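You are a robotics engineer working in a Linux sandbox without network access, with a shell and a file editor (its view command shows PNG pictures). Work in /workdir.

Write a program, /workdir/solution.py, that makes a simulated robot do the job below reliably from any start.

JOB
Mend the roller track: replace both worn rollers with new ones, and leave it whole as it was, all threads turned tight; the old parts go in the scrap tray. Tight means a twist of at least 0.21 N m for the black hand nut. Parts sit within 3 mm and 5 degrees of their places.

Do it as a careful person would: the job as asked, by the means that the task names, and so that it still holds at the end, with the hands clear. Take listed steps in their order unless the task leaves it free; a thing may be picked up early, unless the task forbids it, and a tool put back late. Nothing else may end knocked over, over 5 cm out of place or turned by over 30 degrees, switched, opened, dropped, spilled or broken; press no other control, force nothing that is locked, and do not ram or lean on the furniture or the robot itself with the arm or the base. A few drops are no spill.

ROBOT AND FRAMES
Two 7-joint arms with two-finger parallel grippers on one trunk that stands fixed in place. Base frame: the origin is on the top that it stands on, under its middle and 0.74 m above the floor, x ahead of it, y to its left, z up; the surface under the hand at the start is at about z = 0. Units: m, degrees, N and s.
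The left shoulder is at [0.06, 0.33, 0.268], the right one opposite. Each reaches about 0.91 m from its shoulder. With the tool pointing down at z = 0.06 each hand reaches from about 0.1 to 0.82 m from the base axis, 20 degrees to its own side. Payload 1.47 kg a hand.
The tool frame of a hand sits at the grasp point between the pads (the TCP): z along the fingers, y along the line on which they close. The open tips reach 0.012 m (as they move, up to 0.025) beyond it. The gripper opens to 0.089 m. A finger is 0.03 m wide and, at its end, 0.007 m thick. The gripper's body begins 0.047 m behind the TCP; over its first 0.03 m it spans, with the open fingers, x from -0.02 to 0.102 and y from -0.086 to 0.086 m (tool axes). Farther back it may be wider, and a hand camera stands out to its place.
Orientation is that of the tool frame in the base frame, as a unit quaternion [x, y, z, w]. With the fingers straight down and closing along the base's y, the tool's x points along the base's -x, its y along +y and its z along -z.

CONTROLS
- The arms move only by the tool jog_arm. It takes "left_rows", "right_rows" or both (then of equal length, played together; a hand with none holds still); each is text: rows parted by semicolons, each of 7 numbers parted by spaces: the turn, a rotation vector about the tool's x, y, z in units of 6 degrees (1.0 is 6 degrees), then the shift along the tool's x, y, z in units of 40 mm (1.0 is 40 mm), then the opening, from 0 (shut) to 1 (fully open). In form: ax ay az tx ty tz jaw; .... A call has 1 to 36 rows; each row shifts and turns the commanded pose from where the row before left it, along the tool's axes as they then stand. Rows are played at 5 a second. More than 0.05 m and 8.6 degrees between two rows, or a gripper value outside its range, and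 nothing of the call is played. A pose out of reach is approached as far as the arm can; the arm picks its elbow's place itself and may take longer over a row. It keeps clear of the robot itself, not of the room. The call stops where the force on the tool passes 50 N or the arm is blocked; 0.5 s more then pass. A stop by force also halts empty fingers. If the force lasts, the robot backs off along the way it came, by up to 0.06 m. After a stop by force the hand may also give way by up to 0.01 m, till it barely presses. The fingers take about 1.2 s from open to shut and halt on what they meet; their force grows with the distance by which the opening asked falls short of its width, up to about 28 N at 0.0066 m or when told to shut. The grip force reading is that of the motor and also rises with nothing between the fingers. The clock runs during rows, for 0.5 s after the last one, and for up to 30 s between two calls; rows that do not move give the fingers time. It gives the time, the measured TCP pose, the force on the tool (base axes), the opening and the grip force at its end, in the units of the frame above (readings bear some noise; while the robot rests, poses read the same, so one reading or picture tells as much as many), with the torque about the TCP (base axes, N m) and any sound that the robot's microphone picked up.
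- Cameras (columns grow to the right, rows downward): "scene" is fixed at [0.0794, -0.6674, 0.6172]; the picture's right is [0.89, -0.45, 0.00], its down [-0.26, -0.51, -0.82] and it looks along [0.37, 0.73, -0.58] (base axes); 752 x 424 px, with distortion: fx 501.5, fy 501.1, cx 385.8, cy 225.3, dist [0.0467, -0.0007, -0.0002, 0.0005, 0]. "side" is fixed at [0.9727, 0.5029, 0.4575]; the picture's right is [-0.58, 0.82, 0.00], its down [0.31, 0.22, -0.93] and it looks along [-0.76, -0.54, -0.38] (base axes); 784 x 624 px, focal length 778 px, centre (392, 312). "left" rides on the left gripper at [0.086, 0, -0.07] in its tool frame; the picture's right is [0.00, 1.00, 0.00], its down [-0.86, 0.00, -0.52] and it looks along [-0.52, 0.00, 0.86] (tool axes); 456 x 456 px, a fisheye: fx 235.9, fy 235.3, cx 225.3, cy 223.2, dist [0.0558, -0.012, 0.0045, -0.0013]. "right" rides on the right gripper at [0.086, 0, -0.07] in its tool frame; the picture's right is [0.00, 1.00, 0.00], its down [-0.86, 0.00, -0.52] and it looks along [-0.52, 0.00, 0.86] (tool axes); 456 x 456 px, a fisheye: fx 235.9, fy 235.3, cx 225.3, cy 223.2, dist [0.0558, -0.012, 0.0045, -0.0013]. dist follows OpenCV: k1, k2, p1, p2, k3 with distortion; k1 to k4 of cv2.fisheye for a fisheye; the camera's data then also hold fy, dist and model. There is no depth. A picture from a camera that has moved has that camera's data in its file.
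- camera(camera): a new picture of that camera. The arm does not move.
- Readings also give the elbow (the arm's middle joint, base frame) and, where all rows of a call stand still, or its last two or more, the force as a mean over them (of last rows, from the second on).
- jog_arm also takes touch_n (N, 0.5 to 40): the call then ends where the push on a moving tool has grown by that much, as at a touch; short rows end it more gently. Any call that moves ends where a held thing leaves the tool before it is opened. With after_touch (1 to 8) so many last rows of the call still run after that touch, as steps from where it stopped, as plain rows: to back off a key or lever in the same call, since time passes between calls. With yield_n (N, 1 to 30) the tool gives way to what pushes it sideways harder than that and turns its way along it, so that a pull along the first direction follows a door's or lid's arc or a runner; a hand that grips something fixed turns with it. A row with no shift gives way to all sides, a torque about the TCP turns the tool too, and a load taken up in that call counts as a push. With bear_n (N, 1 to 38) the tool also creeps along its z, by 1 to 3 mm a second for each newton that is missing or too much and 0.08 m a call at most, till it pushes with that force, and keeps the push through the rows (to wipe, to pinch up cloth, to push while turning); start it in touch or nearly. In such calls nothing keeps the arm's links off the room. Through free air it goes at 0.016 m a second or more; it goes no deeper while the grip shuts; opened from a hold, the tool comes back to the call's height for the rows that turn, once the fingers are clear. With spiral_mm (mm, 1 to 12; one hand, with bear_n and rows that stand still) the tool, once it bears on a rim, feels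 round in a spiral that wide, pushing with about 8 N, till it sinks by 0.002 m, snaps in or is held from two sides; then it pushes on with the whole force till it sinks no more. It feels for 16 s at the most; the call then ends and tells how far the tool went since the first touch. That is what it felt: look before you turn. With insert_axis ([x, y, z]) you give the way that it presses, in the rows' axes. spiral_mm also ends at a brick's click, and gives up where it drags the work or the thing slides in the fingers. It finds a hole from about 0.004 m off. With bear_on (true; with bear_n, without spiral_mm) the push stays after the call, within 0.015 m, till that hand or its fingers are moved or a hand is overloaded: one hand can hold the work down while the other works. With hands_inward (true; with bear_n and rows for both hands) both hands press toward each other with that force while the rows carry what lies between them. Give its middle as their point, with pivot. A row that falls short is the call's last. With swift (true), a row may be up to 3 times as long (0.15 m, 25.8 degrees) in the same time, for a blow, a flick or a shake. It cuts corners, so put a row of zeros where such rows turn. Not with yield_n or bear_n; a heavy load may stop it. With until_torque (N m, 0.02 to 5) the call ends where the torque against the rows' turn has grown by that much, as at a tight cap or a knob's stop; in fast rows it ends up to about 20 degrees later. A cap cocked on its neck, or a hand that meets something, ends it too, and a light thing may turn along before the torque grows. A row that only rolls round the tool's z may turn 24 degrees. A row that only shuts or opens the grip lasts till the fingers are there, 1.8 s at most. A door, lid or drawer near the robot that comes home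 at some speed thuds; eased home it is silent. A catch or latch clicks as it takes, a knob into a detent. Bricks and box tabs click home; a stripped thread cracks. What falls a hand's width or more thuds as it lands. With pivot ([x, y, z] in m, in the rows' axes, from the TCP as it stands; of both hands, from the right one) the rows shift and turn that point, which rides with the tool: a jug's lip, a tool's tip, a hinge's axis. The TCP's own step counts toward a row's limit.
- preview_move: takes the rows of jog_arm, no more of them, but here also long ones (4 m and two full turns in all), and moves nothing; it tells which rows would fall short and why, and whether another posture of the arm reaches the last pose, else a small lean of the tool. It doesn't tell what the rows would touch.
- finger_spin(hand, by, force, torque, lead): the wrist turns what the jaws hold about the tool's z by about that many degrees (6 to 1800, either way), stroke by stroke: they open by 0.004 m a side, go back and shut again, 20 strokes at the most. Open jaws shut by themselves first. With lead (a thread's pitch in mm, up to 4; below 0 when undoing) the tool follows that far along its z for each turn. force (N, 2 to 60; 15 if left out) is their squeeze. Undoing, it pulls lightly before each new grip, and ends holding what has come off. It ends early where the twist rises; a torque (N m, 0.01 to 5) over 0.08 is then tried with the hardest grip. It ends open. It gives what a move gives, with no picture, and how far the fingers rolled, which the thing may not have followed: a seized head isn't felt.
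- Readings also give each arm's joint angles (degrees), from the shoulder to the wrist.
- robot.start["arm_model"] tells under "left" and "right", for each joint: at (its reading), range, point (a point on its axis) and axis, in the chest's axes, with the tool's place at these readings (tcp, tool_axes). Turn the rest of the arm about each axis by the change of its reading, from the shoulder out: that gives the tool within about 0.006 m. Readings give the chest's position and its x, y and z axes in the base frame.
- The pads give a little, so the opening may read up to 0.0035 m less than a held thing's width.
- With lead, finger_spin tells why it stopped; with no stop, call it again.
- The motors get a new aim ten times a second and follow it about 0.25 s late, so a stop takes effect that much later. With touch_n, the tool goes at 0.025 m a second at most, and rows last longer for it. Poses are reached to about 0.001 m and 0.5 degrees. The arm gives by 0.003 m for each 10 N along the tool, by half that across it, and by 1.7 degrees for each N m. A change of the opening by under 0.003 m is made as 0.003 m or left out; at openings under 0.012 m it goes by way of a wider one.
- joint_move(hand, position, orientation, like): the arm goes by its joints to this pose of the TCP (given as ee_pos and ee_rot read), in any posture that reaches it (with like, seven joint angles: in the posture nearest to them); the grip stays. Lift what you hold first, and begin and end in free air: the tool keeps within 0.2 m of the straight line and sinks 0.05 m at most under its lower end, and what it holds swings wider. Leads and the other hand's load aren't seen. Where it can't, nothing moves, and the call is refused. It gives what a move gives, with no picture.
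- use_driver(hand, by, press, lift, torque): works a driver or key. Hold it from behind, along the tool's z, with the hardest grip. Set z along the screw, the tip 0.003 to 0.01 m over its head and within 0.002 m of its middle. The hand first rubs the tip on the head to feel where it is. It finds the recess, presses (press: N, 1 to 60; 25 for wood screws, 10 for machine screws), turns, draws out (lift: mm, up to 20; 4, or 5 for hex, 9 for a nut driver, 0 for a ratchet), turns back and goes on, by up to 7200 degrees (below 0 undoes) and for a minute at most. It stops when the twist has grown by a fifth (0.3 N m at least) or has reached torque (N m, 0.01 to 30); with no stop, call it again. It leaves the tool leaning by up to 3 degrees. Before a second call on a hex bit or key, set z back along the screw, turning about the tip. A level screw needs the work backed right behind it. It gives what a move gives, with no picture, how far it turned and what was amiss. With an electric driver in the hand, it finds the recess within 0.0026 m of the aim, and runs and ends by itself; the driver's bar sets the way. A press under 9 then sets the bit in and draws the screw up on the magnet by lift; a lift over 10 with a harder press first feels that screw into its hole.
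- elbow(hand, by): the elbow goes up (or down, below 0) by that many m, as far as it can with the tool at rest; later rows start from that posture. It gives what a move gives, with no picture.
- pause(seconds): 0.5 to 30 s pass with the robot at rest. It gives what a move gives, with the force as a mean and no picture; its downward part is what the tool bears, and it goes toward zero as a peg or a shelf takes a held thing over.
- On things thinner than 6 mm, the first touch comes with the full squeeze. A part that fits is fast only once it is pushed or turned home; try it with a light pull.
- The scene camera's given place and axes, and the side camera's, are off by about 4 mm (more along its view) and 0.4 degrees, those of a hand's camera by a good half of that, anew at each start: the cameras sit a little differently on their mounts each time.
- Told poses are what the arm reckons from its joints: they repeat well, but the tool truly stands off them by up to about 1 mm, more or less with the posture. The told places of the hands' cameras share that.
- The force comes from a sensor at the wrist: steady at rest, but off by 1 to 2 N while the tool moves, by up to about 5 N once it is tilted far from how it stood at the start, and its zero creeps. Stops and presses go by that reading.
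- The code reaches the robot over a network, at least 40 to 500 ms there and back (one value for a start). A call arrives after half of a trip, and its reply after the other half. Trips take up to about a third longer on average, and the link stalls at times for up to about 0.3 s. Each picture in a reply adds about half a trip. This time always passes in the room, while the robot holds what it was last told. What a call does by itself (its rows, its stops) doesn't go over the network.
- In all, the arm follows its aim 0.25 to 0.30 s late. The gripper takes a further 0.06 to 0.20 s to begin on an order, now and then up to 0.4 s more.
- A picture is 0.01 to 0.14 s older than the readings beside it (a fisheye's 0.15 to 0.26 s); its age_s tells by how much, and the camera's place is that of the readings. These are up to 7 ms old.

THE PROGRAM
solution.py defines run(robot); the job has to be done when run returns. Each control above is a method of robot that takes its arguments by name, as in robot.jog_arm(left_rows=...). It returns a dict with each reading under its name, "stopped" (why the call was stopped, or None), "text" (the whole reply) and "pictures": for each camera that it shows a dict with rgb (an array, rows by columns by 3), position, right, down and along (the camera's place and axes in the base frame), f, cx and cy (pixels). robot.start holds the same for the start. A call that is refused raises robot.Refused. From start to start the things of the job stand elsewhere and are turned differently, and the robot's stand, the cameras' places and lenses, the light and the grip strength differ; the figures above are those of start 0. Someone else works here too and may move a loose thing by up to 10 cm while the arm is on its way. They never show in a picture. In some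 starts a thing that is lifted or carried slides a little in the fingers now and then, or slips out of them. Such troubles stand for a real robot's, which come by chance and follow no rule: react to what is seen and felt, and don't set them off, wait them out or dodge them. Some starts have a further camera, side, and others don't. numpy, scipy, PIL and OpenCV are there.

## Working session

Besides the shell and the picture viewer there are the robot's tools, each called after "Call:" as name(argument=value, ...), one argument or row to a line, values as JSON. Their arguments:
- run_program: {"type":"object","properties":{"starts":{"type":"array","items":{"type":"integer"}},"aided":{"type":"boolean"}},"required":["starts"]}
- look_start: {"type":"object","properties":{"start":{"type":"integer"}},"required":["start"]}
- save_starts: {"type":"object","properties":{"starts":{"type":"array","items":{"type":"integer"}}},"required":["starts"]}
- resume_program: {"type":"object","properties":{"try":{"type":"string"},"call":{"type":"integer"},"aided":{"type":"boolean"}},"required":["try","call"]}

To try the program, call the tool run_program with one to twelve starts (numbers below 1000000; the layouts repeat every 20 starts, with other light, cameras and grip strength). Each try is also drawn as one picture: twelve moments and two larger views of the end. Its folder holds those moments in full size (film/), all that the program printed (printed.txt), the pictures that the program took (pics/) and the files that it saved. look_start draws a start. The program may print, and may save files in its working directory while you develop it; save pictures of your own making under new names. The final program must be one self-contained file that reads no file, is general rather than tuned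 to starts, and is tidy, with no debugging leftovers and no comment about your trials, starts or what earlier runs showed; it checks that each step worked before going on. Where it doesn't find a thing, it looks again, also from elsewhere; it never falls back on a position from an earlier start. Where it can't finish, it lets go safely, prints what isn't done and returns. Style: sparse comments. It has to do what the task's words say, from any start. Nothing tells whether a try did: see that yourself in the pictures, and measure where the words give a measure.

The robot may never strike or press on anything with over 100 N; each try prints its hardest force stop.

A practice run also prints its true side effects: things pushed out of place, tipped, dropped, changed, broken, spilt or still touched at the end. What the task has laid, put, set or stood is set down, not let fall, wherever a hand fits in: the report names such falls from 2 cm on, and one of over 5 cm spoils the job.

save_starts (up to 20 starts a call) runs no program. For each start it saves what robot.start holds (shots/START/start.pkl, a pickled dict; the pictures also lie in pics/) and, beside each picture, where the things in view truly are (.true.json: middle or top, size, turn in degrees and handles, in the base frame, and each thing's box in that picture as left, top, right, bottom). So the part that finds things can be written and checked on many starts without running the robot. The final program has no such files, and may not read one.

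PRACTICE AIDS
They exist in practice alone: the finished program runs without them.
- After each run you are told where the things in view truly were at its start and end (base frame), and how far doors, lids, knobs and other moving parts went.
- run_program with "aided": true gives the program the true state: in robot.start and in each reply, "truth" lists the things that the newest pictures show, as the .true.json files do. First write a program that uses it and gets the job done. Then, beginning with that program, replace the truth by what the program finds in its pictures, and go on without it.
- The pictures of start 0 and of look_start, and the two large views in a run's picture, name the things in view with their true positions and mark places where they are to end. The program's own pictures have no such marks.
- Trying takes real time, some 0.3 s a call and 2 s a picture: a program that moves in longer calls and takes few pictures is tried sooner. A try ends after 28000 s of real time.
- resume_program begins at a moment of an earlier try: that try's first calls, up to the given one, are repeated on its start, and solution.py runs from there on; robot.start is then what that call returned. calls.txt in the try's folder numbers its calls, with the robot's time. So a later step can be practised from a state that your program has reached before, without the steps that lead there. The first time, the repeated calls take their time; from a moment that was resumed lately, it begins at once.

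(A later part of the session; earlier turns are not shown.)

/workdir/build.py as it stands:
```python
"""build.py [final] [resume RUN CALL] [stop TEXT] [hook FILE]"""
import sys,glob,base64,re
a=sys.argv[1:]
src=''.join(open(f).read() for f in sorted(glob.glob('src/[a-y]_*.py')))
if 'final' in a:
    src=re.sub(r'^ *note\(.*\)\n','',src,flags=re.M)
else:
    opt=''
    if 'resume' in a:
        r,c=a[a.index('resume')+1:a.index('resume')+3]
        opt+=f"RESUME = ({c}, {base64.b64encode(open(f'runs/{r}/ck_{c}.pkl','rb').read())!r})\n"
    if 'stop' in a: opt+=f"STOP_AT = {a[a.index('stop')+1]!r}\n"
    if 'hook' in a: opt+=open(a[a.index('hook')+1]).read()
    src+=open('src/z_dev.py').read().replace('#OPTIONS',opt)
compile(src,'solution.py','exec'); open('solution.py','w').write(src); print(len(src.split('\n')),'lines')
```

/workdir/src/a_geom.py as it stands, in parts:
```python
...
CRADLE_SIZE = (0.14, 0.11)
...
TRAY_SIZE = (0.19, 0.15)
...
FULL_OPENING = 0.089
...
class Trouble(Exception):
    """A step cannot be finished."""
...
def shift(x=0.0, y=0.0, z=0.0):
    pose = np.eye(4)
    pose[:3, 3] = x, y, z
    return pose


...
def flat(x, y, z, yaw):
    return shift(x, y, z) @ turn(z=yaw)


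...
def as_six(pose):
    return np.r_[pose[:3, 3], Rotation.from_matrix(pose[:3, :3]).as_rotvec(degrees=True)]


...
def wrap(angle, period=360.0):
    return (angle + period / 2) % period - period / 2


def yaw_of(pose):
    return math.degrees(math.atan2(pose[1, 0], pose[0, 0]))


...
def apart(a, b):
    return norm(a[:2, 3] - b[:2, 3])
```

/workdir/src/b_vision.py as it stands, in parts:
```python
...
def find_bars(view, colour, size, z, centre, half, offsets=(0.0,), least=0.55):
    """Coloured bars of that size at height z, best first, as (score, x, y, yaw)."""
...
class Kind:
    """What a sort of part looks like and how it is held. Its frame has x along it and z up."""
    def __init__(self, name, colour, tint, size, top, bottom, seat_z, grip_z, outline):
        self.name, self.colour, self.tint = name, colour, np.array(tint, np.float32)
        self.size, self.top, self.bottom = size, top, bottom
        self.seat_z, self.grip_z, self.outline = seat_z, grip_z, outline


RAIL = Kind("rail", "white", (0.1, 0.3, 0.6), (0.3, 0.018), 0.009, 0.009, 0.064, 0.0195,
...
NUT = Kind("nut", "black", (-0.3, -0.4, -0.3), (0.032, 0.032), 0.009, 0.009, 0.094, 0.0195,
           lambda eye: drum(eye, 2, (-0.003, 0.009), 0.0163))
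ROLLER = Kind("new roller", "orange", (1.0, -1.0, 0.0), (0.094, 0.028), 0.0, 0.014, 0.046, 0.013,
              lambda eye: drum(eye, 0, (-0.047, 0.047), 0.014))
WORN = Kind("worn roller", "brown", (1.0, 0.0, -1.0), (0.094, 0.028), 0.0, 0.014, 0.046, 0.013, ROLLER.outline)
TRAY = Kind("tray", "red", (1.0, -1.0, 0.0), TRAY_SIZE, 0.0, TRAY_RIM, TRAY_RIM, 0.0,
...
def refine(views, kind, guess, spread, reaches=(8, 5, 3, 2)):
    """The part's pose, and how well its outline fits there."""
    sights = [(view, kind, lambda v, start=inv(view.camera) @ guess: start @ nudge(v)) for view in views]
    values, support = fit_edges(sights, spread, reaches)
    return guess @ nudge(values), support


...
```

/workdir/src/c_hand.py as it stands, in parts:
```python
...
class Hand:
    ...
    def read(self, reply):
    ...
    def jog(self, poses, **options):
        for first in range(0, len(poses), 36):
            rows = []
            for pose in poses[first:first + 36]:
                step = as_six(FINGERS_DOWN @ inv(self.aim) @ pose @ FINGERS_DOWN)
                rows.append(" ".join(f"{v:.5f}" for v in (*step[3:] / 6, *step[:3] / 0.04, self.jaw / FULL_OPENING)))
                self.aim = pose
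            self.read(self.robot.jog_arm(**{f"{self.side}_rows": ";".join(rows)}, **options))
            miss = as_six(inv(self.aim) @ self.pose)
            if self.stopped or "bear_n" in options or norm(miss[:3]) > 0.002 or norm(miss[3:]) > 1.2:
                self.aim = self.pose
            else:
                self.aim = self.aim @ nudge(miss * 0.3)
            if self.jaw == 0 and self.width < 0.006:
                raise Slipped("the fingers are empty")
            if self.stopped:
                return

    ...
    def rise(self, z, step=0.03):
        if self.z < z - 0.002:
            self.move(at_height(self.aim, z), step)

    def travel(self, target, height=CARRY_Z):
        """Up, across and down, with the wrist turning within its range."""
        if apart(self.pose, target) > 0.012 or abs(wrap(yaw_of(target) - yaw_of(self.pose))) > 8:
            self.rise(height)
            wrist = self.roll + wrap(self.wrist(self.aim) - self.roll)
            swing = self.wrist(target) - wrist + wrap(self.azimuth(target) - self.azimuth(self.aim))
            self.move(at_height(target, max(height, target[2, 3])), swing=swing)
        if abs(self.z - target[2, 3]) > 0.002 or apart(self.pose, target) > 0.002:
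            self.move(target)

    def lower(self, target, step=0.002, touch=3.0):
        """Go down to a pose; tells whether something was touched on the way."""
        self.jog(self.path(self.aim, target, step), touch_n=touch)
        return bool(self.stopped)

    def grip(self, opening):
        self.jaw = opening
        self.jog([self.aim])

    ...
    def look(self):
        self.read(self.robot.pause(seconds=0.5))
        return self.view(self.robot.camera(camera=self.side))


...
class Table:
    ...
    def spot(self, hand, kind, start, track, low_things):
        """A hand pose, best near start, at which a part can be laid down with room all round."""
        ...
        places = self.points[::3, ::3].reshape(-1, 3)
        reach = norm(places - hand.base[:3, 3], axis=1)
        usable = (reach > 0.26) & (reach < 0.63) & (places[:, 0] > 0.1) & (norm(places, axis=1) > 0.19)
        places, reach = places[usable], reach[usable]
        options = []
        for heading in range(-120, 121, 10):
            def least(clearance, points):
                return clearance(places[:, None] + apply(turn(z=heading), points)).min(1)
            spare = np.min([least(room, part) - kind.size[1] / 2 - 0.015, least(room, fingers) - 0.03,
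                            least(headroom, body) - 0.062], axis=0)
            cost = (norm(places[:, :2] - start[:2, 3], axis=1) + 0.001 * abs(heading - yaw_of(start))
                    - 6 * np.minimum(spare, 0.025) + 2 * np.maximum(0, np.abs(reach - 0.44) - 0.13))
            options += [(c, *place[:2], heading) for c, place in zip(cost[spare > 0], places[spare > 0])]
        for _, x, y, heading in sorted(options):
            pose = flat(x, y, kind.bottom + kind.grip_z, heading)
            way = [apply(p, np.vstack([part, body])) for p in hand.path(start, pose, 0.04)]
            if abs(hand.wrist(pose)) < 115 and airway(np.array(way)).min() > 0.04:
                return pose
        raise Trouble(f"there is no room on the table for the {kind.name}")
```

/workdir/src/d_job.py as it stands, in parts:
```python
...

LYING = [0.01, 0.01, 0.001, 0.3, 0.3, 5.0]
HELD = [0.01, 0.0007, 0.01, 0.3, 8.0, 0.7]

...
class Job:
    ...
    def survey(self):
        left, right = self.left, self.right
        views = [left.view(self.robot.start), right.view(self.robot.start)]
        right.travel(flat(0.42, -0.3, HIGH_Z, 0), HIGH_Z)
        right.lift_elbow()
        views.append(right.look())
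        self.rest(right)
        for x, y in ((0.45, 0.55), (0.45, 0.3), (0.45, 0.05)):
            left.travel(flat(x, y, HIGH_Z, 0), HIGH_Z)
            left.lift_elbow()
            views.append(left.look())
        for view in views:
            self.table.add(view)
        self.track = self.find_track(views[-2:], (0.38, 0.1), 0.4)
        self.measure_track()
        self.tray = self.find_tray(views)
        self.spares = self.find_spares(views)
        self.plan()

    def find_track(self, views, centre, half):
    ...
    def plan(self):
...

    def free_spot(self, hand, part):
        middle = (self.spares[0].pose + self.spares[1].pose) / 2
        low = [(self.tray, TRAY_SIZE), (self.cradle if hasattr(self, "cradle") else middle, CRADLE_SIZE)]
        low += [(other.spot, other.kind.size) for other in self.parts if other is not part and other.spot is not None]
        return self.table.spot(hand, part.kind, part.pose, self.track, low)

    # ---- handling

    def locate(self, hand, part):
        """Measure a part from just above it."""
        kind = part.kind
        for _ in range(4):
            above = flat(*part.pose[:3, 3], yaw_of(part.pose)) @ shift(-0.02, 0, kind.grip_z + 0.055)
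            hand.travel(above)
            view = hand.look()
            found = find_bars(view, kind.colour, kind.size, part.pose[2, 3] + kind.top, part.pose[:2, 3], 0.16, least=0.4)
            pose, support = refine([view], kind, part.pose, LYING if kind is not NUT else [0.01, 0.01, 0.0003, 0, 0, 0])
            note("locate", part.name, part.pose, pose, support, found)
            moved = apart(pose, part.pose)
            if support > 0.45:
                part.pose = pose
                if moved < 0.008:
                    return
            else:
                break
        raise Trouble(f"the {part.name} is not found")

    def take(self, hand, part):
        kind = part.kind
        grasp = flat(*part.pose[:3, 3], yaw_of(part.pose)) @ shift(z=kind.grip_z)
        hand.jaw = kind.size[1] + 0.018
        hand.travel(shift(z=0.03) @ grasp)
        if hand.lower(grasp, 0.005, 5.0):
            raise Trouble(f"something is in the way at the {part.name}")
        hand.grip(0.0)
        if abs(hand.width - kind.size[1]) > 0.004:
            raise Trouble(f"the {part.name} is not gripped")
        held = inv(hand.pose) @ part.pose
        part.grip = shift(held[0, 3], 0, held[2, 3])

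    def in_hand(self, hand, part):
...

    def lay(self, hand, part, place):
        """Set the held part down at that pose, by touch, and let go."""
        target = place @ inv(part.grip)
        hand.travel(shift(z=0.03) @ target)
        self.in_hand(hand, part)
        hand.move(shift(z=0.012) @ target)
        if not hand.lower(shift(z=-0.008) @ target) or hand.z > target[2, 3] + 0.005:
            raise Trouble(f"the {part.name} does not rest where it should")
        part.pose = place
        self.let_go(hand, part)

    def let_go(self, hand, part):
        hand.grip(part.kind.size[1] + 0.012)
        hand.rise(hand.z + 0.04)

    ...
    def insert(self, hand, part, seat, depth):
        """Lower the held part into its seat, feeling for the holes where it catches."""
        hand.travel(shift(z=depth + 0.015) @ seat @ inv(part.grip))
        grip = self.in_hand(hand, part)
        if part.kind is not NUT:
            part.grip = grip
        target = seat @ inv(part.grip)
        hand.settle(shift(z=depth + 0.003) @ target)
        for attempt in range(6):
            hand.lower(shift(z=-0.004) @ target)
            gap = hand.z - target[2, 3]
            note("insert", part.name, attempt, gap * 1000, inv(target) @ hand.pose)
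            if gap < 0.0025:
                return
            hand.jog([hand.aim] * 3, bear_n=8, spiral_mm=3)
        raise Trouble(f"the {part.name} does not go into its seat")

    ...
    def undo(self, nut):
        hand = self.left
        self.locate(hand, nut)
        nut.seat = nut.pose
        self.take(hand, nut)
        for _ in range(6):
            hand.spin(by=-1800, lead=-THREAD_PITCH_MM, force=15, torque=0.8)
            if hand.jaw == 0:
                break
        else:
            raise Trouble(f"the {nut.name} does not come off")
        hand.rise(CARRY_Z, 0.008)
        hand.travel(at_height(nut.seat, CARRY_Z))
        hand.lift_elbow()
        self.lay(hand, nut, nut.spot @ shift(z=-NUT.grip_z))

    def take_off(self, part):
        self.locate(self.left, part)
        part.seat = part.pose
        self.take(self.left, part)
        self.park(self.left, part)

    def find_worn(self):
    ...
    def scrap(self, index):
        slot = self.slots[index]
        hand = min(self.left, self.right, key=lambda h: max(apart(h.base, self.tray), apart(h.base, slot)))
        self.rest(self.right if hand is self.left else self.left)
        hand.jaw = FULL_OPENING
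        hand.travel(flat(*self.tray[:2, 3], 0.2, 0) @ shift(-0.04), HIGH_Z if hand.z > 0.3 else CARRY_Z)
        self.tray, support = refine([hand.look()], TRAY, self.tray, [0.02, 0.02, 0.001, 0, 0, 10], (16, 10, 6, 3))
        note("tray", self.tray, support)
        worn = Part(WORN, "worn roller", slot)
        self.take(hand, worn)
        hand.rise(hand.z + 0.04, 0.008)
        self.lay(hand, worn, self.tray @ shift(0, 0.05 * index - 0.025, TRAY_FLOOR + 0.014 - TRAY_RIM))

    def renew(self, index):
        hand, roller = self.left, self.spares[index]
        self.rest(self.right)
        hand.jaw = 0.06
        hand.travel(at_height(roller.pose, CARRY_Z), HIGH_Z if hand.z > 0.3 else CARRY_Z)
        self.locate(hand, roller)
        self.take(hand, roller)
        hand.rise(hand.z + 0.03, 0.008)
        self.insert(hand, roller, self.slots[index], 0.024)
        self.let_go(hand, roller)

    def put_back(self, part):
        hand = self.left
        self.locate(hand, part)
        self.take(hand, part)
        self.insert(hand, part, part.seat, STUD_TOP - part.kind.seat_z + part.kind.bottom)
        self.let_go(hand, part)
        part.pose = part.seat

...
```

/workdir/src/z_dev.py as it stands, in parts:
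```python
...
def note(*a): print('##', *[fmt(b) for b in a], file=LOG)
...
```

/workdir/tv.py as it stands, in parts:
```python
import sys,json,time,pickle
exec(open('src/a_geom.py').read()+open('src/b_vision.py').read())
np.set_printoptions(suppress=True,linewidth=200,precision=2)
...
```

View /workdir/my/a.png

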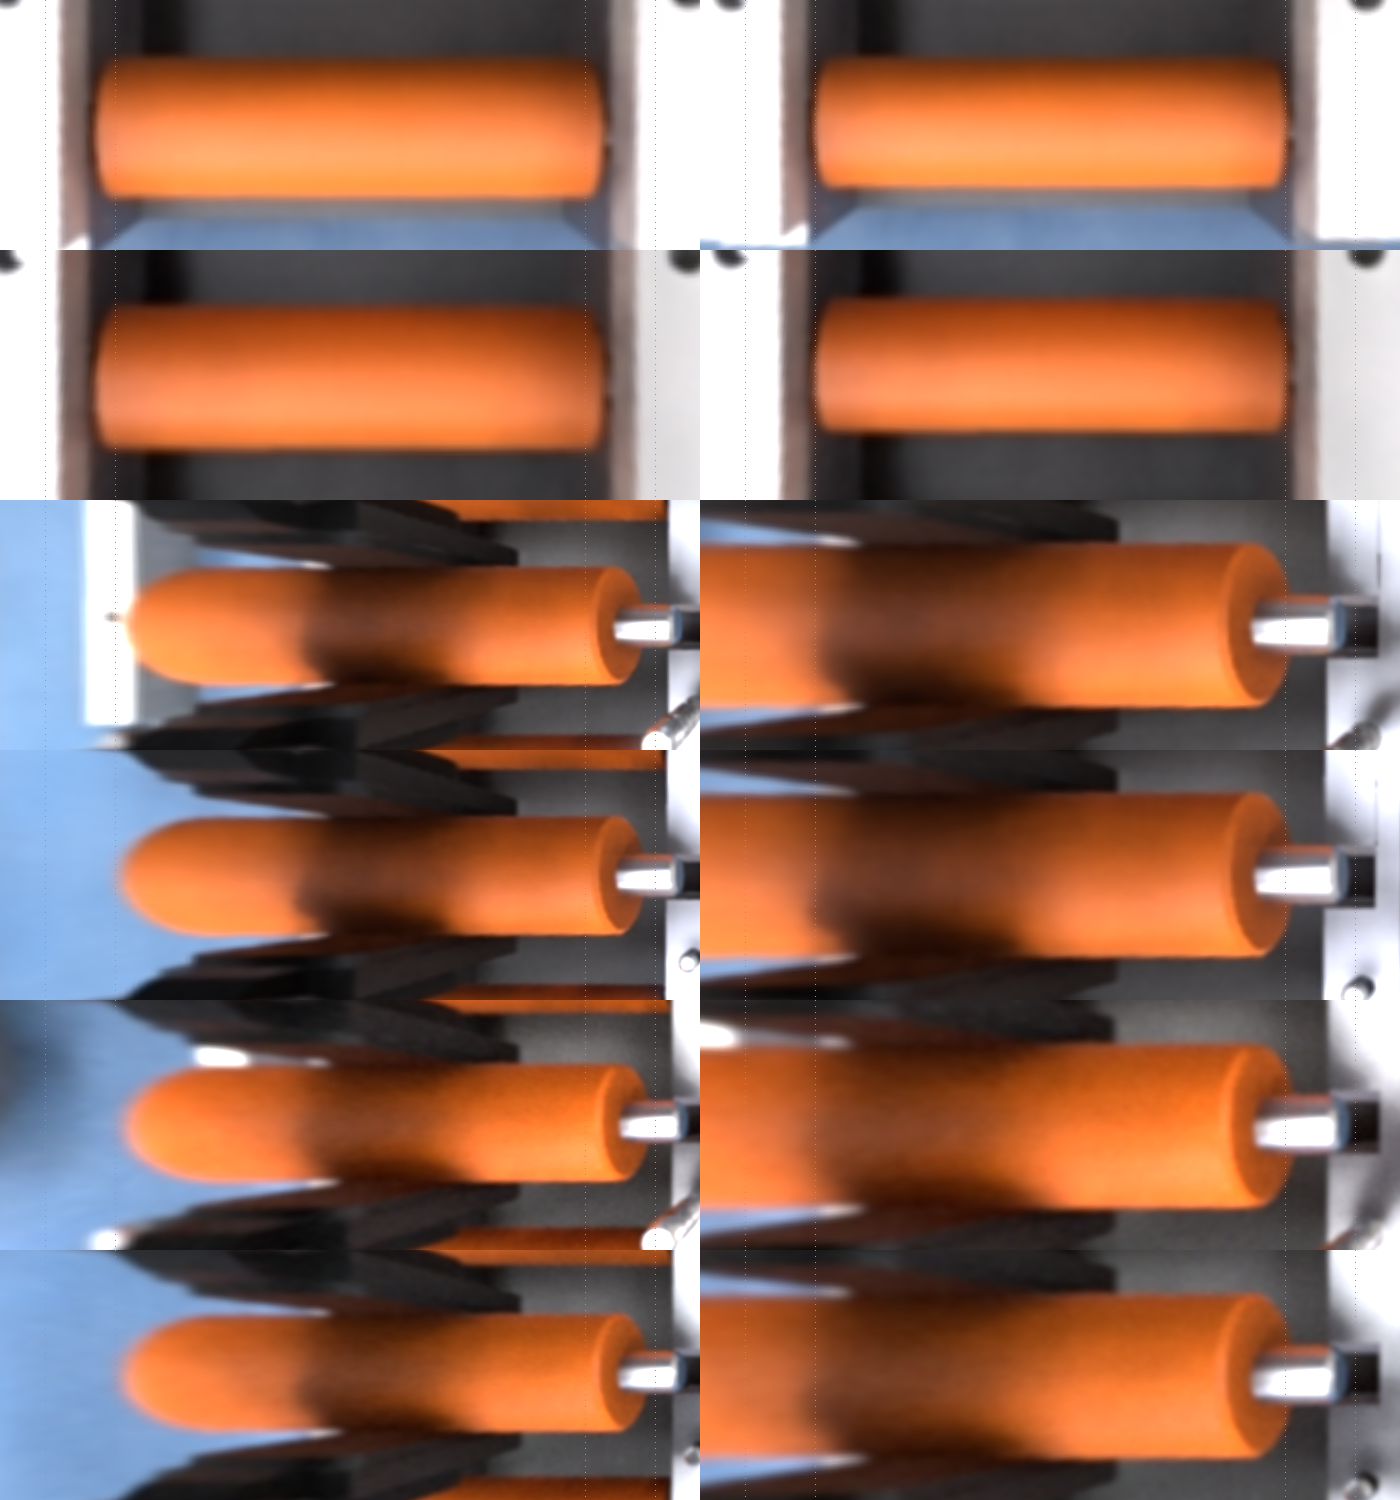

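```bash
cd /workdir && python3 - <<'EOF'
p='src/b_vision.py'; s=open(p).read()
s=s.replace("(-0.003, 0.009), 0.0163)","(-0.004, 0.009), 0.0155)").replace("(-0.047, 0.047), 0.014)","(-0.0473, 0.0473), 0.014)")
s=s.replace('''WORN = Kind("worn roller", "brown", (1.0, 0.0, -1.0)''','''WORN = Kind("worn roller", "brown", (0.0, 1.5, -1.5)''')
open(p,'w').write(s)

p='src/c_hand.py'; s=open(p).read()
s=s.replace("> 0.012 or abs(wrap(yaw_of(target) - yaw_of(self.pose))) > 8","> 0.025 or abs(wrap(yaw_of(target) - yaw_of(self.pose))) > 15")
s=s.replace("""            spare = np.min([least(room, part) - kind.size[1] / 2 - 0.015, least(room, fingers) - 0.03,
                            least(headroom, body) - 0.062], axis=0)
            cost = (norm(places[:, :2] - start[:2, 3], axis=1) + 0.001 * abs(heading - yaw_of(start))
                    - 6 * np.minimum(spare, 0.025) + 2 * np.maximum(0, np.abs(reach - 0.44) - 0.13))
            options += [(c, *place[:2], heading) for c, place in zip(cost[spare > 0], places[spare > 0])]
""","""            beside = np.minimum(least(room, part) - kind.size[1] / 2 - 0.015, least(room, fingers) - 0.03)
            above = np.minimum(least(headroom, body) - 0.062, least(headroom, part) - 0.02)
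            cost = (norm(places[:, :2] - start[:2, 3], axis=1) + 0.0007 * abs(heading - yaw_of(start))
                    - 6 * np.minimum(beside, 0.03) - 4 * np.minimum(above, 0.07)
                    + 3 * np.maximum(0, np.abs(reach - 0.46) - 0.11))
            fits = np.minimum(beside, above) > 0
            options += [(c, *place[:2], heading) for c, place in zip(cost[fits], places[fits])]
""")
s=s.replace("            if self.jaw == 0 and self.width < 0.006:\n","            if self.jaw == 0 and self.width < 0.006 and len(poses) > 1:\n")
open(p,'w').write(s)

p='src/d_job.py'; s=open(p).read()
a=s.index("    def free_spot("); b=s.index("    def lay(")
s=s[:a]+'''    def free_spot(self, hand, part):
        low = [(self.tray, TRAY_SIZE), (self.cradle, CRADLE_SIZE)]
        for other in self.parts:
            if other is not part and other.spot is not None:
                low += [(other.spot, other.kind.size), (other.spot, (0.04, 0.09))]
        return self.table.spot(hand, part.kind, part.pose, self.track, low)

    # ---- handling

    def search(self, hand, part):
        """Look for a part from higher up, round the place where it was last."""
        kind, last = part.kind, part.pose
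        others = [other.pose for other in self.parts + self.spares if other is not part and other.kind is kind]
        hand.jaw = FULL_OPENING
        hand.travel(flat(*last[:2, 3], 0.22, yaw_of(hand.pose)))
        view = hand.look()
        options = []
        for score, x, y, yaw in find_bars(view, kind.colour, kind.size, last[2, 3] + kind.top, last[:2, 3], 0.3, least=0.45)[:6]:
            guess = flat(x, y, last[2, 3], yaw_of(last) + (0 if kind is NUT else wrap(yaw - yaw_of(last), 180)))
            pose, support = refine([view], kind, guess, kind.lying)
            note("candidate", score, guess, pose, support)
            if support > 0.5 and apart(pose, last) < 0.16 and all(apart(pose, other) > 0.02 for other in others):
                options.append((support + score, pose))
        if not options:
            raise Trouble(f"the {part.name} is not found")
        part.pose = max(options, key=lambda option: option[0])[1]

    def locate(self, hand, part):
        """Bring the open hand just above a part, and measure the part from there."""
        kind = part.kind
        for _ in range(5):
            hand.jaw = kind.size[1] + 0.018
            hand.travel(flat(*part.pose[:3, 3], yaw_of(part.pose)) @ shift(z=kind.grip_z + 0.045))
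            pose, support = refine([hand.look()], kind, part.pose, kind.lying)
            note("locate", part.name, part.pose, pose, support)
            if support < 0.7:
                self.search(hand, part)
                continue
            moved, part.pose = apart(pose, part.pose), pose
            if moved < 0.006:
                return
        raise Trouble(f"the {part.name} cannot be measured")

    def close_on(self, hand, part):
        """Go down round the part and grip it; tells whether it is in the fingers."""
        kind = part.kind
        grasp = flat(*part.pose[:3, 3], yaw_of(part.pose)) @ shift(z=kind.grip_z)
        hand.jaw = kind.size[1] + 0.018
        hand.travel(shift(z=0.035) @ grasp)
        if not hand.lower(grasp, 0.005, 4.0):
            hand.grip(0.0)
            if abs(hand.width - kind.size[1]) < 0.003:
                held = inv(hand.pose) @ part.pose
                part.grip = shift(held[0, 3], 0, held[2, 3])
                return True
            hand.grip(kind.size[1] + 0.018)
        hand.rise(hand.z + 0.04)
        return False

    def take(self, hand, part):
        for _ in range(4):
            self.locate(hand, part)
            if self.close_on(hand, part):
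                pose, support = refine([hand.look()], part.kind, hand.pose @ part.grip, part.kind.lying)
                note("gripped", part.name, part.grip, inv(hand.pose) @ pose, support)
                if support > 0.7 or part.kind in (NUT, ROLLER):
                    return
                self.let_go(hand, part)
        raise Trouble(f"the {part.name} cannot be gripped")

    def in_hand(self, hand, part):
        view = hand.look()
        spread = {NUT: [0.005, 0.0005, 0.005, 0, 5, 0], ROLLER: [0.01, 0.0007, 0.005, 0, 8, 0.7]}.get(part.kind, HELD)
        pose, support = refine([view], part.kind, hand.pose @ part.grip, spread)
        level, level_support = refine([view], part.kind, hand.pose @ part.grip, np.multiply(spread, (1, 1, 0, 0, 0, 1)))
        note("in hand", part.name, part.grip, inv(hand.pose) @ pose, support, inv(hand.pose) @ level, level_support)
        change = as_six(inv(level) @ pose)
        if abs(change[2]) < 0.0015 and abs(change[4]) < 1.0:
            pose = level
        return inv(hand.pose) @ pose

'''+s[b:]
s=s.replace("""        self.locate(hand, nut)
        nut.seat = nut.pose
        self.take(hand, nut)
""","""        self.take(hand, nut)
        nut.seat = nut.pose
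""").replace("""        self.locate(self.left, part)
        part.seat = part.pose
        self.take(self.left, part)
""","""        self.take(self.left, part)
        part.seat = part.pose
""").replace("        self.locate(hand, roller)\n","").replace("        self.locate(hand, part)\n        self.take(hand, part)","        self.take(hand, part)").replace("        self.locate(hand, nut)\n","")
s=s.replace("""        self.take(hand, worn)
""","""        if not self.close_on(hand, worn):
            raise Trouble("the worn roller cannot be gripped")
""")
s=s.replace("        self.plan()\n","        self.cradle = (self.spares[0].pose + self.spares[1].pose) / 2\n        self.plan()\n")
s=s.replace("""        if part.kind is not NUT:
            part.grip = grip
""","""        part.grip = grip
""")
s=s.replace("LYING = [0.01, 0.01, 0.001, 0.3, 0.3, 5.0]\n","")
open(p,'w').write(s)
p='src/b_vision.py'; s=open(p).read()
s=s.replace("""        self.seat_z, self.grip_z, self.outline = seat_z, grip_z, outline
""","""        self.seat_z, self.grip_z, self.outline = seat_z, grip_z, outline
        self.lying = [0.01, 0.01, 0.0003, 0, 0, 0] if size[0] == size[1] else [0.01, 0.01, 0.001, 0.3, 0.3, 5.0]
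""")
open(p,'w').write(s)
EOF
python3 build.py
```

```text
971 lines
```

Call:
run_program(
  starts=[0,1,3,5,7,8],
  aided=true,
)

```text
start 0: the program ran to its end; ended at 616 s after 160 calls; force stops 0; side effects: rt worn1 is still touched; picture: runs/009_start0/film.png
truly, at the start (base frame, m): orange roller middle [0.33, 0.18, 0.046], turned -90.0 degrees; orange roller middle [0.437, 0.354, 0.025], turned -120.0 degrees; orange roller middle [0.33, 0.076, 0.046], turned -90.0 degrees; orange roller middle [0.407, 0.302, 0.025], turned -120.0 degrees; orange roller middle [0.33, -0.028, 0.046], turned -90.0 degrees; orange roller middle [0.33, -0.08, 0.046], turned -90.0 degrees; white guide rail middle [0.271, 0.05, 0.064], turned -90.0 degrees; white guide rail middle [0.389, 0.05, 0.064], turned -90.0 degrees; yellow sensor bridge middle [0.33, 0.05, 0.089], turned -90.0 degrees; black hand nut middle [0.271, 0.05, 0.094], turned -90.0 degrees; black hand nut middle [0.389, 0.05, 0.094], turned -90.0 degrees; worn roller middle [0.33, 0.128, 0.046], turned -90.0 degrees; worn roller middle [0.33, 0.024, 0.046], turned -90.0 degrees; scrap top [0.247, -0.226, 0.004], turned -85.0 degrees; leaflet middle [0.614, -0.054, 0.133], turned -88.0 degrees; scrap tray middle [0.247, -0.226, 0.018], turned -85.0 degrees
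truly, at the end (base frame, m): orange roller middle [0.33, 0.18, 0.046], turned -90.0 degrees; orange roller middle [0.437, 0.354, 0.025], turned -120.0 degrees; orange roller middle [0.33, 0.076, 0.046], turned -90.0 degrees; orange roller middle [0.407, 0.302, 0.025], turned -120.0 degrees; orange roller middle [0.33, -0.028, 0.046], turned -90.0 degrees; orange roller middle [0.33, -0.08, 0.046], turned -90.0 degrees; white guide rail middle [0.56, 0.409, 0.009], turned -90.0 degrees; white guide rail middle [0.35, 0.529, 0.009], turned -40.0 degrees; yellow sensor bridge middle [0.471, 0.619, 0.016], turned -90.0 degrees; black hand nut middle [0.5, 0.499, 0.009], turned -80.0 degrees; black hand nut middle [0.321, 0.409, 0.009], turned -121.0 degrees; worn roller middle [0.33, 0.128, 0.046], turned -90.0 degrees; worn roller middle [0.24, -0.207, 0.029], turned -174.0 degrees; scrap top [0.247, -0.226, 0.004], turned -85.0 degrees; scrap tray middle [0.247, -0.226, 0.018], turned -85.0 degrees; leaflet middle [0.614, -0.054, 0.133], turned -88.0 degrees
Stopped: the worn roller does not rest where it should. Not done: scrap worn roller 1; scrap worn roller 2; fit new roller 1; fit new roller 2; put back the far rail; put back the near rail; put back the bridge; tighten the near nut; tighten the far nut; check the track

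start 1: the program ran to its end; ended at 268 s after 49 calls; force stops 0; side effects: rt nut0 is still touched; picture: runs/009_start1/film.png
truly, at the start (base frame, m): orange roller middle [0.43, 0.13, 0.046], turned -90.0 degrees; orange roller middle [0.506, 0.257, 0.025], turned -100.0 degrees; orange roller middle [0.43, 0.026, 0.046], turned -90.0 degrees; orange roller middle [0.495, 0.198, 0.025], turned -100.0 degrees; orange roller middle [0.43, -0.078, 0.046], turned -90.0 degrees; orange roller middle [0.43, -0.13, 0.046], turned -90.0 degrees; white guide rail middle [0.371, 0.0, 0.064], turned -90.0 degrees; white guide rail middle [0.489, 0.0, 0.064], turned -90.0 degrees; yellow sensor bridge middle [0.43, 0.0, 0.089], turned -90.0 degrees; black hand nut middle [0.371, 0.0, 0.094], turned -90.0 degrees; black hand nut middle [0.489, 0.0, 0.094], turned -90.0 degrees; worn roller middle [0.43, 0.078, 0.046], turned -90.0 degrees; worn roller middle [0.43, -0.026, 0.046], turned -90.0 degrees; scrap top [0.38, -0.324, 0.004], turned -120.0 degrees; scrap tray middle [0.38, -0.324, 0.018], turned -120.0 degrees; leaflet middle [0.724, -0.085, 0.133], turned -87.0 degrees
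truly, at the end (base frame, m): orange roller middle [0.43, 0.13, 0.046], turned -90.0 degrees; orange roller middle [0.506, 0.257, 0.025], turned -100.0 degrees; orange roller middle [0.43, 0.026, 0.046], turned -90.0 degrees; orange roller middle [0.495, 0.198, 0.025], turned -100.0 degrees; orange roller middle [0.43, -0.078, 0.046], turned -90.0 degrees; orange roller middle [0.43, -0.13, 0.046], turned -90.0 degrees; white guide rail middle [0.371, 0.0, 0.064], turned -90.0 degrees; white guide rail middle [0.489, 0.0, 0.064], turned -90.0 degrees; yellow sensor bridge middle [0.43, 0.0, 0.089], turned -90.0 degrees; black hand nut middle [0.114, -0.158, 0.137], turned -70.0 degrees; black hand nut middle [0.489, 0.0, 0.094], turned -90.0 degrees; worn roller middle [0.43, 0.078, 0.046], turned -90.0 degrees; worn roller middle [0.43, -0.026, 0.046], turned -90.0 degrees; scrap top [0.38, -0.324, 0.004], turned -120.0 degrees; scrap tray middle [0.38, -0.324, 0.018], turned -120.0 degrees
Stopped: the left arm does not reach [ 0.11 -0.16  0.15]. Not done: undo the near nut; undo the far nut; take off the bridge; take off the near rail; take off the far rail; find the worn rollers; scrap worn roller 1; scrap worn roller 2; fit new roller 1; fit new roller 2; put back the far rail; put back the near rail; put back the bridge; tighten the near nut; tighten the far nut; check the track

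start 3: the program ran to its end; ended at 1189 s after 333 calls; force stops 0; side effects: none; picture: runs/009_start3/film.png
truly, at the start (base frame, m): orange roller middle [0.38, 0.18, 0.046], turned -90.0 degrees; orange roller middle [0.419, 0.342, 0.025], turned -94.0 degrees; orange roller middle [0.38, 0.076, 0.046], turned -90.0 degrees; orange roller middle [0.414, 0.282, 0.025], turned -94.0 degrees; orange roller middle [0.38, -0.028, 0.046], turned -90.0 degrees; orange roller middle [0.38, -0.08, 0.046], turned -90.0 degrees; white guide rail middle [0.321, 0.05, 0.064], turned -90.0 degrees; white guide rail middle [0.439, 0.05, 0.064], turned -90.0 degrees; yellow sensor bridge middle [0.38, 0.05, 0.089], turned -90.0 degrees; black hand nut middle [0.321, 0.05, 0.094], turned -90.0 degrees; black hand nut middle [0.439, 0.05, 0.094], turned -90.0 degrees; worn roller middle [0.38, 0.128, 0.046], turned -90.0 degrees; worn roller middle [0.38, 0.024, 0.046], turned -90.0 degrees; scrap top [0.334, -0.221, 0.004], turned -112.0 degrees; scrap tray middle [0.334, -0.221, 0.018], turned -112.0 degrees; roller cradle middle [0.416, 0.312, 0.014], turned -94.0 degrees
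truly, at the end (base frame, m): orange roller middle [0.38, 0.18, 0.046], turned -90.0 degrees; orange roller middle [0.381, 0.024, 0.046], turned -90.0 degrees; orange roller middle [0.38, 0.076, 0.046], turned -90.0 degrees; orange roller middle [0.38, 0.128, 0.046], turned -90.0 degrees; orange roller middle [0.38, -0.028, 0.046], turned -90.0 degrees; orange roller middle [0.38, -0.08, 0.046], turned -90.0 degrees; white guide rail middle [0.321, 0.05, 0.064], turned -90.0 degrees; white guide rail middle [0.439, 0.05, 0.064], turned -90.0 degrees; yellow sensor bridge middle [0.381, 0.05, 0.089], turned -90.0 degrees; black hand nut middle [0.321, 0.05, 0.094], turned -111.0 degrees; black hand nut middle [0.439, 0.05, 0.094], turned -120.0 degrees; worn roller middle [0.347, -0.2, 0.018], turned -112.0 degrees; worn roller middle [0.327, -0.245, 0.018], turned -112.0 degrees; scrap top [0.334, -0.221, 0.004], turned -112.0 degrees; leaflet middle [0.634, 0.117, 0.133], turned -88.0 degrees; roller cradle middle [0.416, 0.312, 0.014], turned -94.0 degrees

start 5: the program ran to its end; ended at 1193 s after 339 calls; force stops 0; side effects: none; picture: runs/009_start5/film.png
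truly, at the start (base frame, m): orange roller middle [0.38, 0.28, 0.046], turned -90.0 degrees; orange roller middle [0.386, 0.488, 0.025], turned -109.0 degrees; orange roller middle [0.38, 0.176, 0.046], turned -90.0 degrees; orange roller middle [0.366, 0.431, 0.025], turned -109.0 degrees; orange roller middle [0.38, 0.072, 0.046], turned -90.0 degrees; orange roller middle [0.38, 0.02, 0.046], turned -90.0 degrees; white guide rail middle [0.321, 0.15, 0.064], turned -90.0 degrees; white guide rail middle [0.439, 0.15, 0.064], turned -90.0 degrees; yellow sensor bridge middle [0.38, 0.15, 0.089], turned -90.0 degrees; black hand nut middle [0.321, 0.15, 0.094], turned -90.0 degrees; black hand nut middle [0.439, 0.15, 0.094], turned -90.0 degrees; worn roller middle [0.38, 0.228, 0.046], turned -90.0 degrees; worn roller middle [0.38, 0.124, 0.046], turned -90.0 degrees; scrap top [0.326, -0.155, 0.004], turned -80.0 degrees; roller cradle middle [0.376, 0.46, 0.014], turned -109.0 degrees; leaflet middle [0.657, 0.179, 0.133], turned -98.0 degrees
truly, at the end (base frame, m): orange roller middle [0.38, 0.28, 0.046], turned -90.0 degrees; orange roller middle [0.38, 0.228, 0.046], turned -90.0 degrees; orange roller middle [0.38, 0.176, 0.046], turned -90.0 degrees; orange roller middle [0.381, 0.124, 0.046], turned -90.0 degrees; orange roller middle [0.38, 0.072, 0.046], turned -90.0 degrees; orange roller middle [0.38, 0.02, 0.046], turned -90.0 degrees; white guide rail middle [0.321, 0.15, 0.064], turned -90.0 degrees; white guide rail middle [0.439, 0.15, 0.064], turned -90.0 degrees; yellow sensor bridge middle [0.38, 0.15, 0.089], turned -90.0 degrees; black hand nut middle [0.321, 0.15, 0.094], turned -113.0 degrees; black hand nut middle [0.439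, 0.15, 0.094], turned -109.0 degrees; worn roller middle [0.322, -0.13, 0.018], turned -80.0 degrees; worn roller middle [0.333, -0.177, 0.018], turned -80.0 degrees; scrap top [0.326, -0.155, 0.004], turned -80.0 degrees; leaflet middle [0.657, 0.179, 0.133], turned -98.0 degrees; scrap tray middle [0.326, -0.155, 0.018], turned -80.0 degrees

start 7: the program ran to its end; ended at 1208 s after 348 calls; force stops 0; side effects: none; picture: runs/009_start7/film.png
truly, at the start (base frame, m): orange roller middle [0.38, 0.28, 0.046], turned -90.0 degrees; orange roller middle [0.432, 0.475, 0.025], turned -95.0 degrees; orange roller middle [0.38, 0.176, 0.046], turned -90.0 degrees; orange roller middle [0.427, 0.415, 0.025], turned -95.0 degrees; orange roller middle [0.38, 0.072, 0.046], turned -90.0 degrees; orange roller middle [0.38, 0.02, 0.046], turned -90.0 degrees; white guide rail middle [0.321, 0.15, 0.064], turned -90.0 degrees; white guide rail middle [0.439, 0.15, 0.064], turned -90.0 degrees; yellow sensor bridge middle [0.38, 0.15, 0.089], turned -90.0 degrees; black hand nut middle [0.321, 0.15, 0.094], turned -90.0 degrees; black hand nut middle [0.439, 0.15, 0.094], turned -90.0 degrees; worn roller middle [0.38, 0.228, 0.046], turned -90.0 degrees; worn roller middle [0.38, 0.124, 0.046], turned -90.0 degrees; scrap top [0.46, -0.131, 0.004], turned -80.0 degrees; roller cradle middle [0.429, 0.445, 0.014], turned -95.0 degrees; scrap tray middle [0.46, -0.131, 0.018], turned -80.0 degrees
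truly, at the end (base frame, m): orange roller middle [0.38, 0.28, 0.046], turned -90.0 degrees; orange roller middle [0.38, 0.124, 0.046], turned -90.0 degrees; orange roller middle [0.38, 0.176, 0.046], turned -90.0 degrees; orange roller middle [0.381, 0.228, 0.046], turned -90.0 degrees; orange roller middle [0.38, 0.072, 0.046], turned -90.0 degrees; orange roller middle [0.38, 0.02, 0.046], turned -90.0 degrees; white guide rail middle [0.321, 0.15, 0.064], turned -90.0 degrees; white guide rail middle [0.44, 0.15, 0.064], turned -90.0 degrees; yellow sensor bridge middle [0.381, 0.15, 0.089], turned -90.0 degrees; black hand nut middle [0.321, 0.15, 0.094], turned -129.0 degrees; black hand nut middle [0.439, 0.15, 0.094], turned -111.0 degrees; worn roller middle [0.455, -0.107, 0.018], turned -79.0 degrees; worn roller middle [0.466, -0.159, 0.018], turned -79.0 degrees; scrap top [0.46, -0.131, 0.004], turned -80.0 degrees; leaflet middle [0.671, 0.243, 0.133], turned -86.0 degrees; scrap tray middle [0.46, -0.131, 0.018], turned -80.0 degrees

start 8: the program ran to its end; ended at 1269 s after 330 calls; force stops 0; side effects: none; picture: runs/009_start8/film.png
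truly, at the start (base frame, m): orange roller middle [0.43, 0.18, 0.046], turned -90.0 degrees; orange roller middle [0.515, 0.352, 0.025], turned -116.0 degrees; orange roller middle [0.43, 0.076, 0.046], turned -90.0 degrees; orange roller middle [0.489, 0.298, 0.025], turned -116.0 degrees; orange roller middle [0.43, -0.028, 0.046], turned -90.0 degrees; orange roller middle [0.43, -0.08, 0.046], turned -90.0 degrees; white guide rail middle [0.371, 0.05, 0.064], turned -90.0 degrees; white guide rail middle [0.489, 0.05, 0.064], turned -90.0 degrees; yellow sensor bridge middle [0.43, 0.05, 0.089], turned -90.0 degrees; black hand nut middle [0.371, 0.05, 0.094], turned -90.0 degrees; black hand nut middle [0.489, 0.05, 0.094], turned -90.0 degrees; worn roller middle [0.43, 0.128, 0.046], turned -90.0 degrees; worn roller middle [0.43, 0.024, 0.046], turned -90.0 degrees; scrap top [0.424, -0.263, 0.004], turned -71.0 degrees; scrap tray middle [0.424, -0.263, 0.018], turned -71.0 degrees; roller cradle middle [0.502, 0.325, 0.014], turned -116.0 degrees
truly, at the end (base frame, m): orange roller middle [0.43, 0.18, 0.046], turned -90.0 degrees; orange roller middle [0.431, 0.024, 0.046], turned -90.0 degrees; orange roller middle [0.43, 0.076, 0.046], turned -90.0 degrees; orange roller middle [0.43, 0.128, 0.046], turned -90.0 degrees; orange roller middle [0.43, -0.028, 0.046], turned -90.0 degrees; orange roller middle [0.43, -0.08, 0.046], turned -90.0 degrees; white guide rail middle [0.371, 0.05, 0.064], turned -90.0 degrees; white guide rail middle [0.489, 0.05, 0.064], turned -90.0 degrees; yellow sensor bridge middle [0.43, 0.05, 0.089], turned -90.0 degrees; black hand nut middle [0.371, 0.05, 0.094], turned -113.0 degrees; black hand nut middle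 [0.489, 0.05, 0.094], turned -122.0 degrees; worn roller middle [0.418, -0.238, 0.018], turned -71.0 degrees; worn roller middle [0.433, -0.286, 0.018], turned -71.0 degrees; scrap top [0.424, -0.263, 0.004], turned -71.0 degrees; leaflet middle [0.703, -0.008, 0.133], turned -88.0 degrees; roller cradle middle [0.502, 0.325, 0.014], turned -116.0 degrees
```

```bash
cd /workdir; cat > lg.sh <<'EOF'
#!/bin/bash
# lg.sh RUN FROM TO [width]
sed -n "/$2/,/$3/p" runs/$1/log.txt | grep -v TRUE | sed -E 's/; the commanded pose now.*got//; s/ jog_ar (ft|ht)_/ /; s/stopped in row ([0-9]+) \((left|right) hand\)/@\1/; s/ M\[[^]]*\]//' | cut -c1-${4:-170}
EOF
chmod +x lg.sh; ./lg.sh 009_start0 'STEP scrap' END 200; ./lg.sh 009_start1 '^46 ' END; grep spot runs/009_start1/log.txt; ./lg.sh 009_start3 'STEP tighten the far' END 330
```

```text
## STEP scrap worn roller 1 at call 141 cpu 13.914
142 [588] l rows=5 <279.4 50.4 340.3 | -0.3 0.0 0.1> F[-0.3, 0.4, 0.2] w0.0888 g0 q[-28 122  40]  
143 [592] l rows=17 <299.3 620.9 340.7 | 0.1 -0.3 40.2> F[-0.5, 0.3, 0.2] w0.0888 g0 q[-25 118   2]  
144 [596] r rows=13 <228.1 -208.9 339.4 | -0.5 -0.3 0.1> F[-0.2, 0.3, -0.4] w0.0888 g0 q[-57 139  16]  
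145 [597] r rows=4 <228.9 -209.6 199.9 | -0.1 -0.0 -0.1> F[0.0, 0.0, 0.0] w0.0888 g0 q[-62 163  15]  
147 [598] r camera  <228.9 -209.5 200.2 | 0.0 -0.1 -0.1> F[0.3, 0.1, -0.1] w0.0888 g0 q[-62 163  15]  
## tray <264.8 -204.7 35.0 | 0.0 0.0 -84.4> 0.408
148 [600] r rows=8 <330.1 25.2 155.4 | -0.1 0.2 0.3> F[0.1, -0.3, -0.5] w0.0456 g0 q[  2 128  54]  
149 [601] r rows=2 <330.9 24.4 93.5 | -0.1 0.2 0.3> F[0.1, -0.1, -0.5] w0.0456 g0 q[ 14 132  65]  
150 [603] r rows=7,touch_n=4.0 <330.8 24.0 58.5 | 0.0 0.1 0.2> F[0.1, 0.0, -0.5] w0.0456 g0 q[ 20 132  70]  
151 [605] r rows=1 <330.7 24.1 58.6 | 0.0 0.1 0.2> F[0.2, 0.0, -0.2] w0.0276 g28 q[ 19 132  70]  
152 [606] r rows=5 <330.2 24.3 98.3 | 0.0 0.1 0.2> F[-0.1, -0.1, -1.8] w0.0276 g28 q[ 12 132  64]  
153 [607] r rows=2 <329.9 23.9 155.4 | 0.0 0.0 0.2> F[0.1, 0.0, -1.4] w0.0276 g28 q[  1 129  54]  
154 [610] r rows=12 <239.1 -207.4 155.0 | -0.2 0.0 -84.6> F[0.2, -0.2, -1.6] w0.0276 g28 q[-62 167  89]  
155 [612] r rows=3 <239.5 -207.5 60.0 | 0.2 -0.0 -84.5> F[-0.1, 0.1, -1.7] w0.0276 g28 q[-38 177  98]  
157 [613] r camera  <239.7 -207.4 60.2 | 0.2 -0.0 -84.5> F[0.0, 0.1, -1.7] w0.0276 g28 q[-38 177  98]  
## in hand worn roller <-0.4 0.0 -12.6 | 0.0 0.0 0.0> <-1.9 -1.6 -14.4 | 0.0 -0.1 0.1> 0.426 <1.3 -1.5 -12.6 | -0.0 0.0 0.1> 0.397
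158 [614] r rows=1 <242.5 -205.8 46.9 | 0.5 1.1 -84.6> F[0.0, -0.4, 7.8] w0.0276 g28 q[-32 178  99]  
159 [615] r rows=1 <241.5 -206.9 42.8 | 0.3 0.2 -84.2> F[2.4, -1.0, 8.2] w0.0276 g28 q[-30 178 100]  
160 [616] r rows=11,touch_n=3.0 <241.0 -206.8 39.0 | 0.1 0.2 -84.2> F[0.0, -0.1, -1.6] w0.0276 g28 q[-29 178 100] @4: TOUCH 
## END [scrap worn roller 1]
46 [264] l elbow by=0.3 <370.6 0.1 154.8 | 0.1 0.1 -0.7> F[0.1, 0.1, -0.2] w0.032 g28 q[  2 127  47]  
47 [266] l rows=9 <115.1 -157.6 155.1 | -0.0 -0.2 19.5> F[0.0, -0.1, -0.1] w0.032 g28 q[ 10 119 109]  
48 [267] l rows=1 <114.6 -157.7 155.0 | -0.0 -0.2 19.5> F[-0.1, 0.0, -0.2] w0.032 g28 q[ 10 119 109]  
49 [268] l rows=1 <114.7 -157.7 155.0 | -0.2 -0.2 19.5> F[0.0, 0.1, 0.1] w0.032 g28 q[ 10 119 109]  
## END [undo the near nut]
## spot near rail <185.0 -70.0 28.5 | 0.0 0.0 -90.0>
## spot far rail <515.0 365.0 28.5 | 0.0 0.0 -30.0>
## spot bridge <365.0 305.0 27.5 | 0.0 0.0 40.0>
## spot near nut <110.0 -160.0 28.5 | 0.0 0.0 20.0>
## spot far nut <605.0 425.0 28.5 | 0.0 0.0 20.0>
## STEP tighten the far nut at call 308 cpu 14.324
309 [1001] l rows=17 <334.0 620.7 154.5 | -0.3 0.5 -0.1> F[-0.5, 0.8, 0.7] w0.0508 g0 q[ -9 138 -41]  
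310 [1002] l rows=2 <333.5 619.9 72.4 | -0.3 0.2 -0.1> F[-0.5, 0.1, 0.2] w0.0508 g0 q[  3 143 -50]  
312 [1003] l camera  <333.8 619.8 72.6 | -0.1 -0.0 -0.2> F[-0.5, 0.2, 0.3] w0.0508 g0 q[  3 143 -50]  
## locate far nut <335.0 620.0 9.0 | 0.0 0.0 0.0> <335.7 620.4 9.0 | 0.0 0.0 0.0> 1.000
313 [1004] l rows=1 <335.8 620.8 63.5 | -0.2 0.1 -0.1> F[-0.7, 0.8, 0.4] w0.0508 g0 q[  6 143 -51]  
314 [1006] l rows=7,touch_n=4.0 <335.2 620.2 28.1 | -0.2 0.1 -0.2> F[-0.5, 0.7, 0.4] w0.0508 g0 q[ 12 143 -58]  
315 [1008] l rows=1 <335.5 620.6 28.6 | 0.1 -0.1 0.1> F[-0.5, 0.5, 0.9] w0.032 g28 q[ 12 143 -57]  
317 [1009] l camera  <335.5 620.6 28.6 | 0.1 -0.1 0.1> F[-0.5, 0.8, 1.1] w0.032 g28 q[ 12 143 -57]  
## gripped far nut <0.1 0.0 -19.6 | 0.0 0.0 0.0> <0.3 0.0 -19.5 | 0.0 0.0 -0.0> 0.906
318 [1011] l rows=5 <335.3 619.6 154.7 | 0.1 -0.1 0.1> F[-0.6, 0.6, 0.0] w0.032 g28 q[-10 138 -40]  
319 [1015] l rows=17 <440.7 50.2 153.7 | 0.2 -0.0 0.1> F[-0.6, 0.5, 0.2] w0.032 g28 q[  6 123  38]  
320 [1016] l rows=1 <440.1 50.5 141.4 | 0.2 -0.0 0.1> F[-0.4, 0.7, 0.0] w0.032 g28 q[  7 124  38]  
322 [1017] l camera  <440.2 50.6 141.4 | 0.2 -0.1 0.1> F[-0.5, 0.7, 0.0] w0.032 g28 q[  7 124  38]  
## in hand far nut <0.1 0.0 -19.6 | 0.0 0.0 0.0> <0.4 0.2 -19.1 | 0.0 1.3 0.0> 1.000 <0.0 0.2 -19.6 | 0.0 -0.0 0.0> 0.972
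323 [1018] l rows=2 <439.0 50.4 129.2 | -0.0 -1.4 0.1> F[-0.6, 0.5, -0.2] w0.032 g28 q[  7 126  39]  
324 [1020] l rows=7,touch_n=3.0 <438.8 50.0 121.2 | -0.1 -1.3 0.1> F[-0.6, 0.2, 0.6] w0.032 g28 q[  8 127  40] @6: TOUCH 
## insert far nut 0 0.550 <0.2 -0.1 0.5 | -0.1 0.0 -0.0>
325 [1088] l finger by=1800,lead=1.25,force=15,torque=0.3 <438.0 50.0 118.0 | -0.4 1.3 160.0> F[-0.6, 0.4, 0.3] w0.048 g0 q[   9  127 -157]  ['fingers rolled: 1100.0', 'strokes: 7']
326 [1154] l finger by=1800,lead=1.25,force=15,torque=0.3 <438.6 50.6 115.2 | -0.1 1.1 159.7> F[-0.5, 0.4, 0.3] w0.048 g0 q[  10  127 -158]  ['fingers rolled: 900.0', 'strokes: 6']
327 [1180] l finger by=1800,lead=1.25,force=15,torque=0.3 <438.5 50.1 114.8 | 1.2 0.2 -145.2> F[-0.5, 0.7, 0.2] w0.048 g0 q[   9  127 -104] the twist at the wrist rose to the torque asked for ['fingers rolled: 133.0', 'strokes: 3']
328 [1181] l rows=2 <438.0 50.8 155.0 | 1.2 0.2 -145.2> F[-0.5, 0.6, 0.2] w0.048 g0 q[   5  125 -107]  
329 [1186] l rows=20 <438.6 50.2 154.9 | -0.2 0.0 0.3> F[-0.7, 0.2, 0.0] w0.048 g0 q[  6 124  38]  
330 [1187] l elbow by=0.3 <438.6 50.4 154.9 | -0.2 0.0 0.2> F[-0.9, 0.3, 0.1] w0.048 g0 q[  6 124  38]  
## STEP check the track at call 330 cpu 14.615
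331 [1188] l rows=3 <350.2 50.1 200.3 | -0.2 -0.2 0.3> F[-0.5, 0.7, 0.1] w0.0888 g0 q[-12 134  40]  
333 [1189] l camera  <350.5 50.2 200.0 | -0.2 0.0 0.3> F[-0.6, 0.5, 0.0] w0.0888 g0 q[-12 133  40]  
## END []
```

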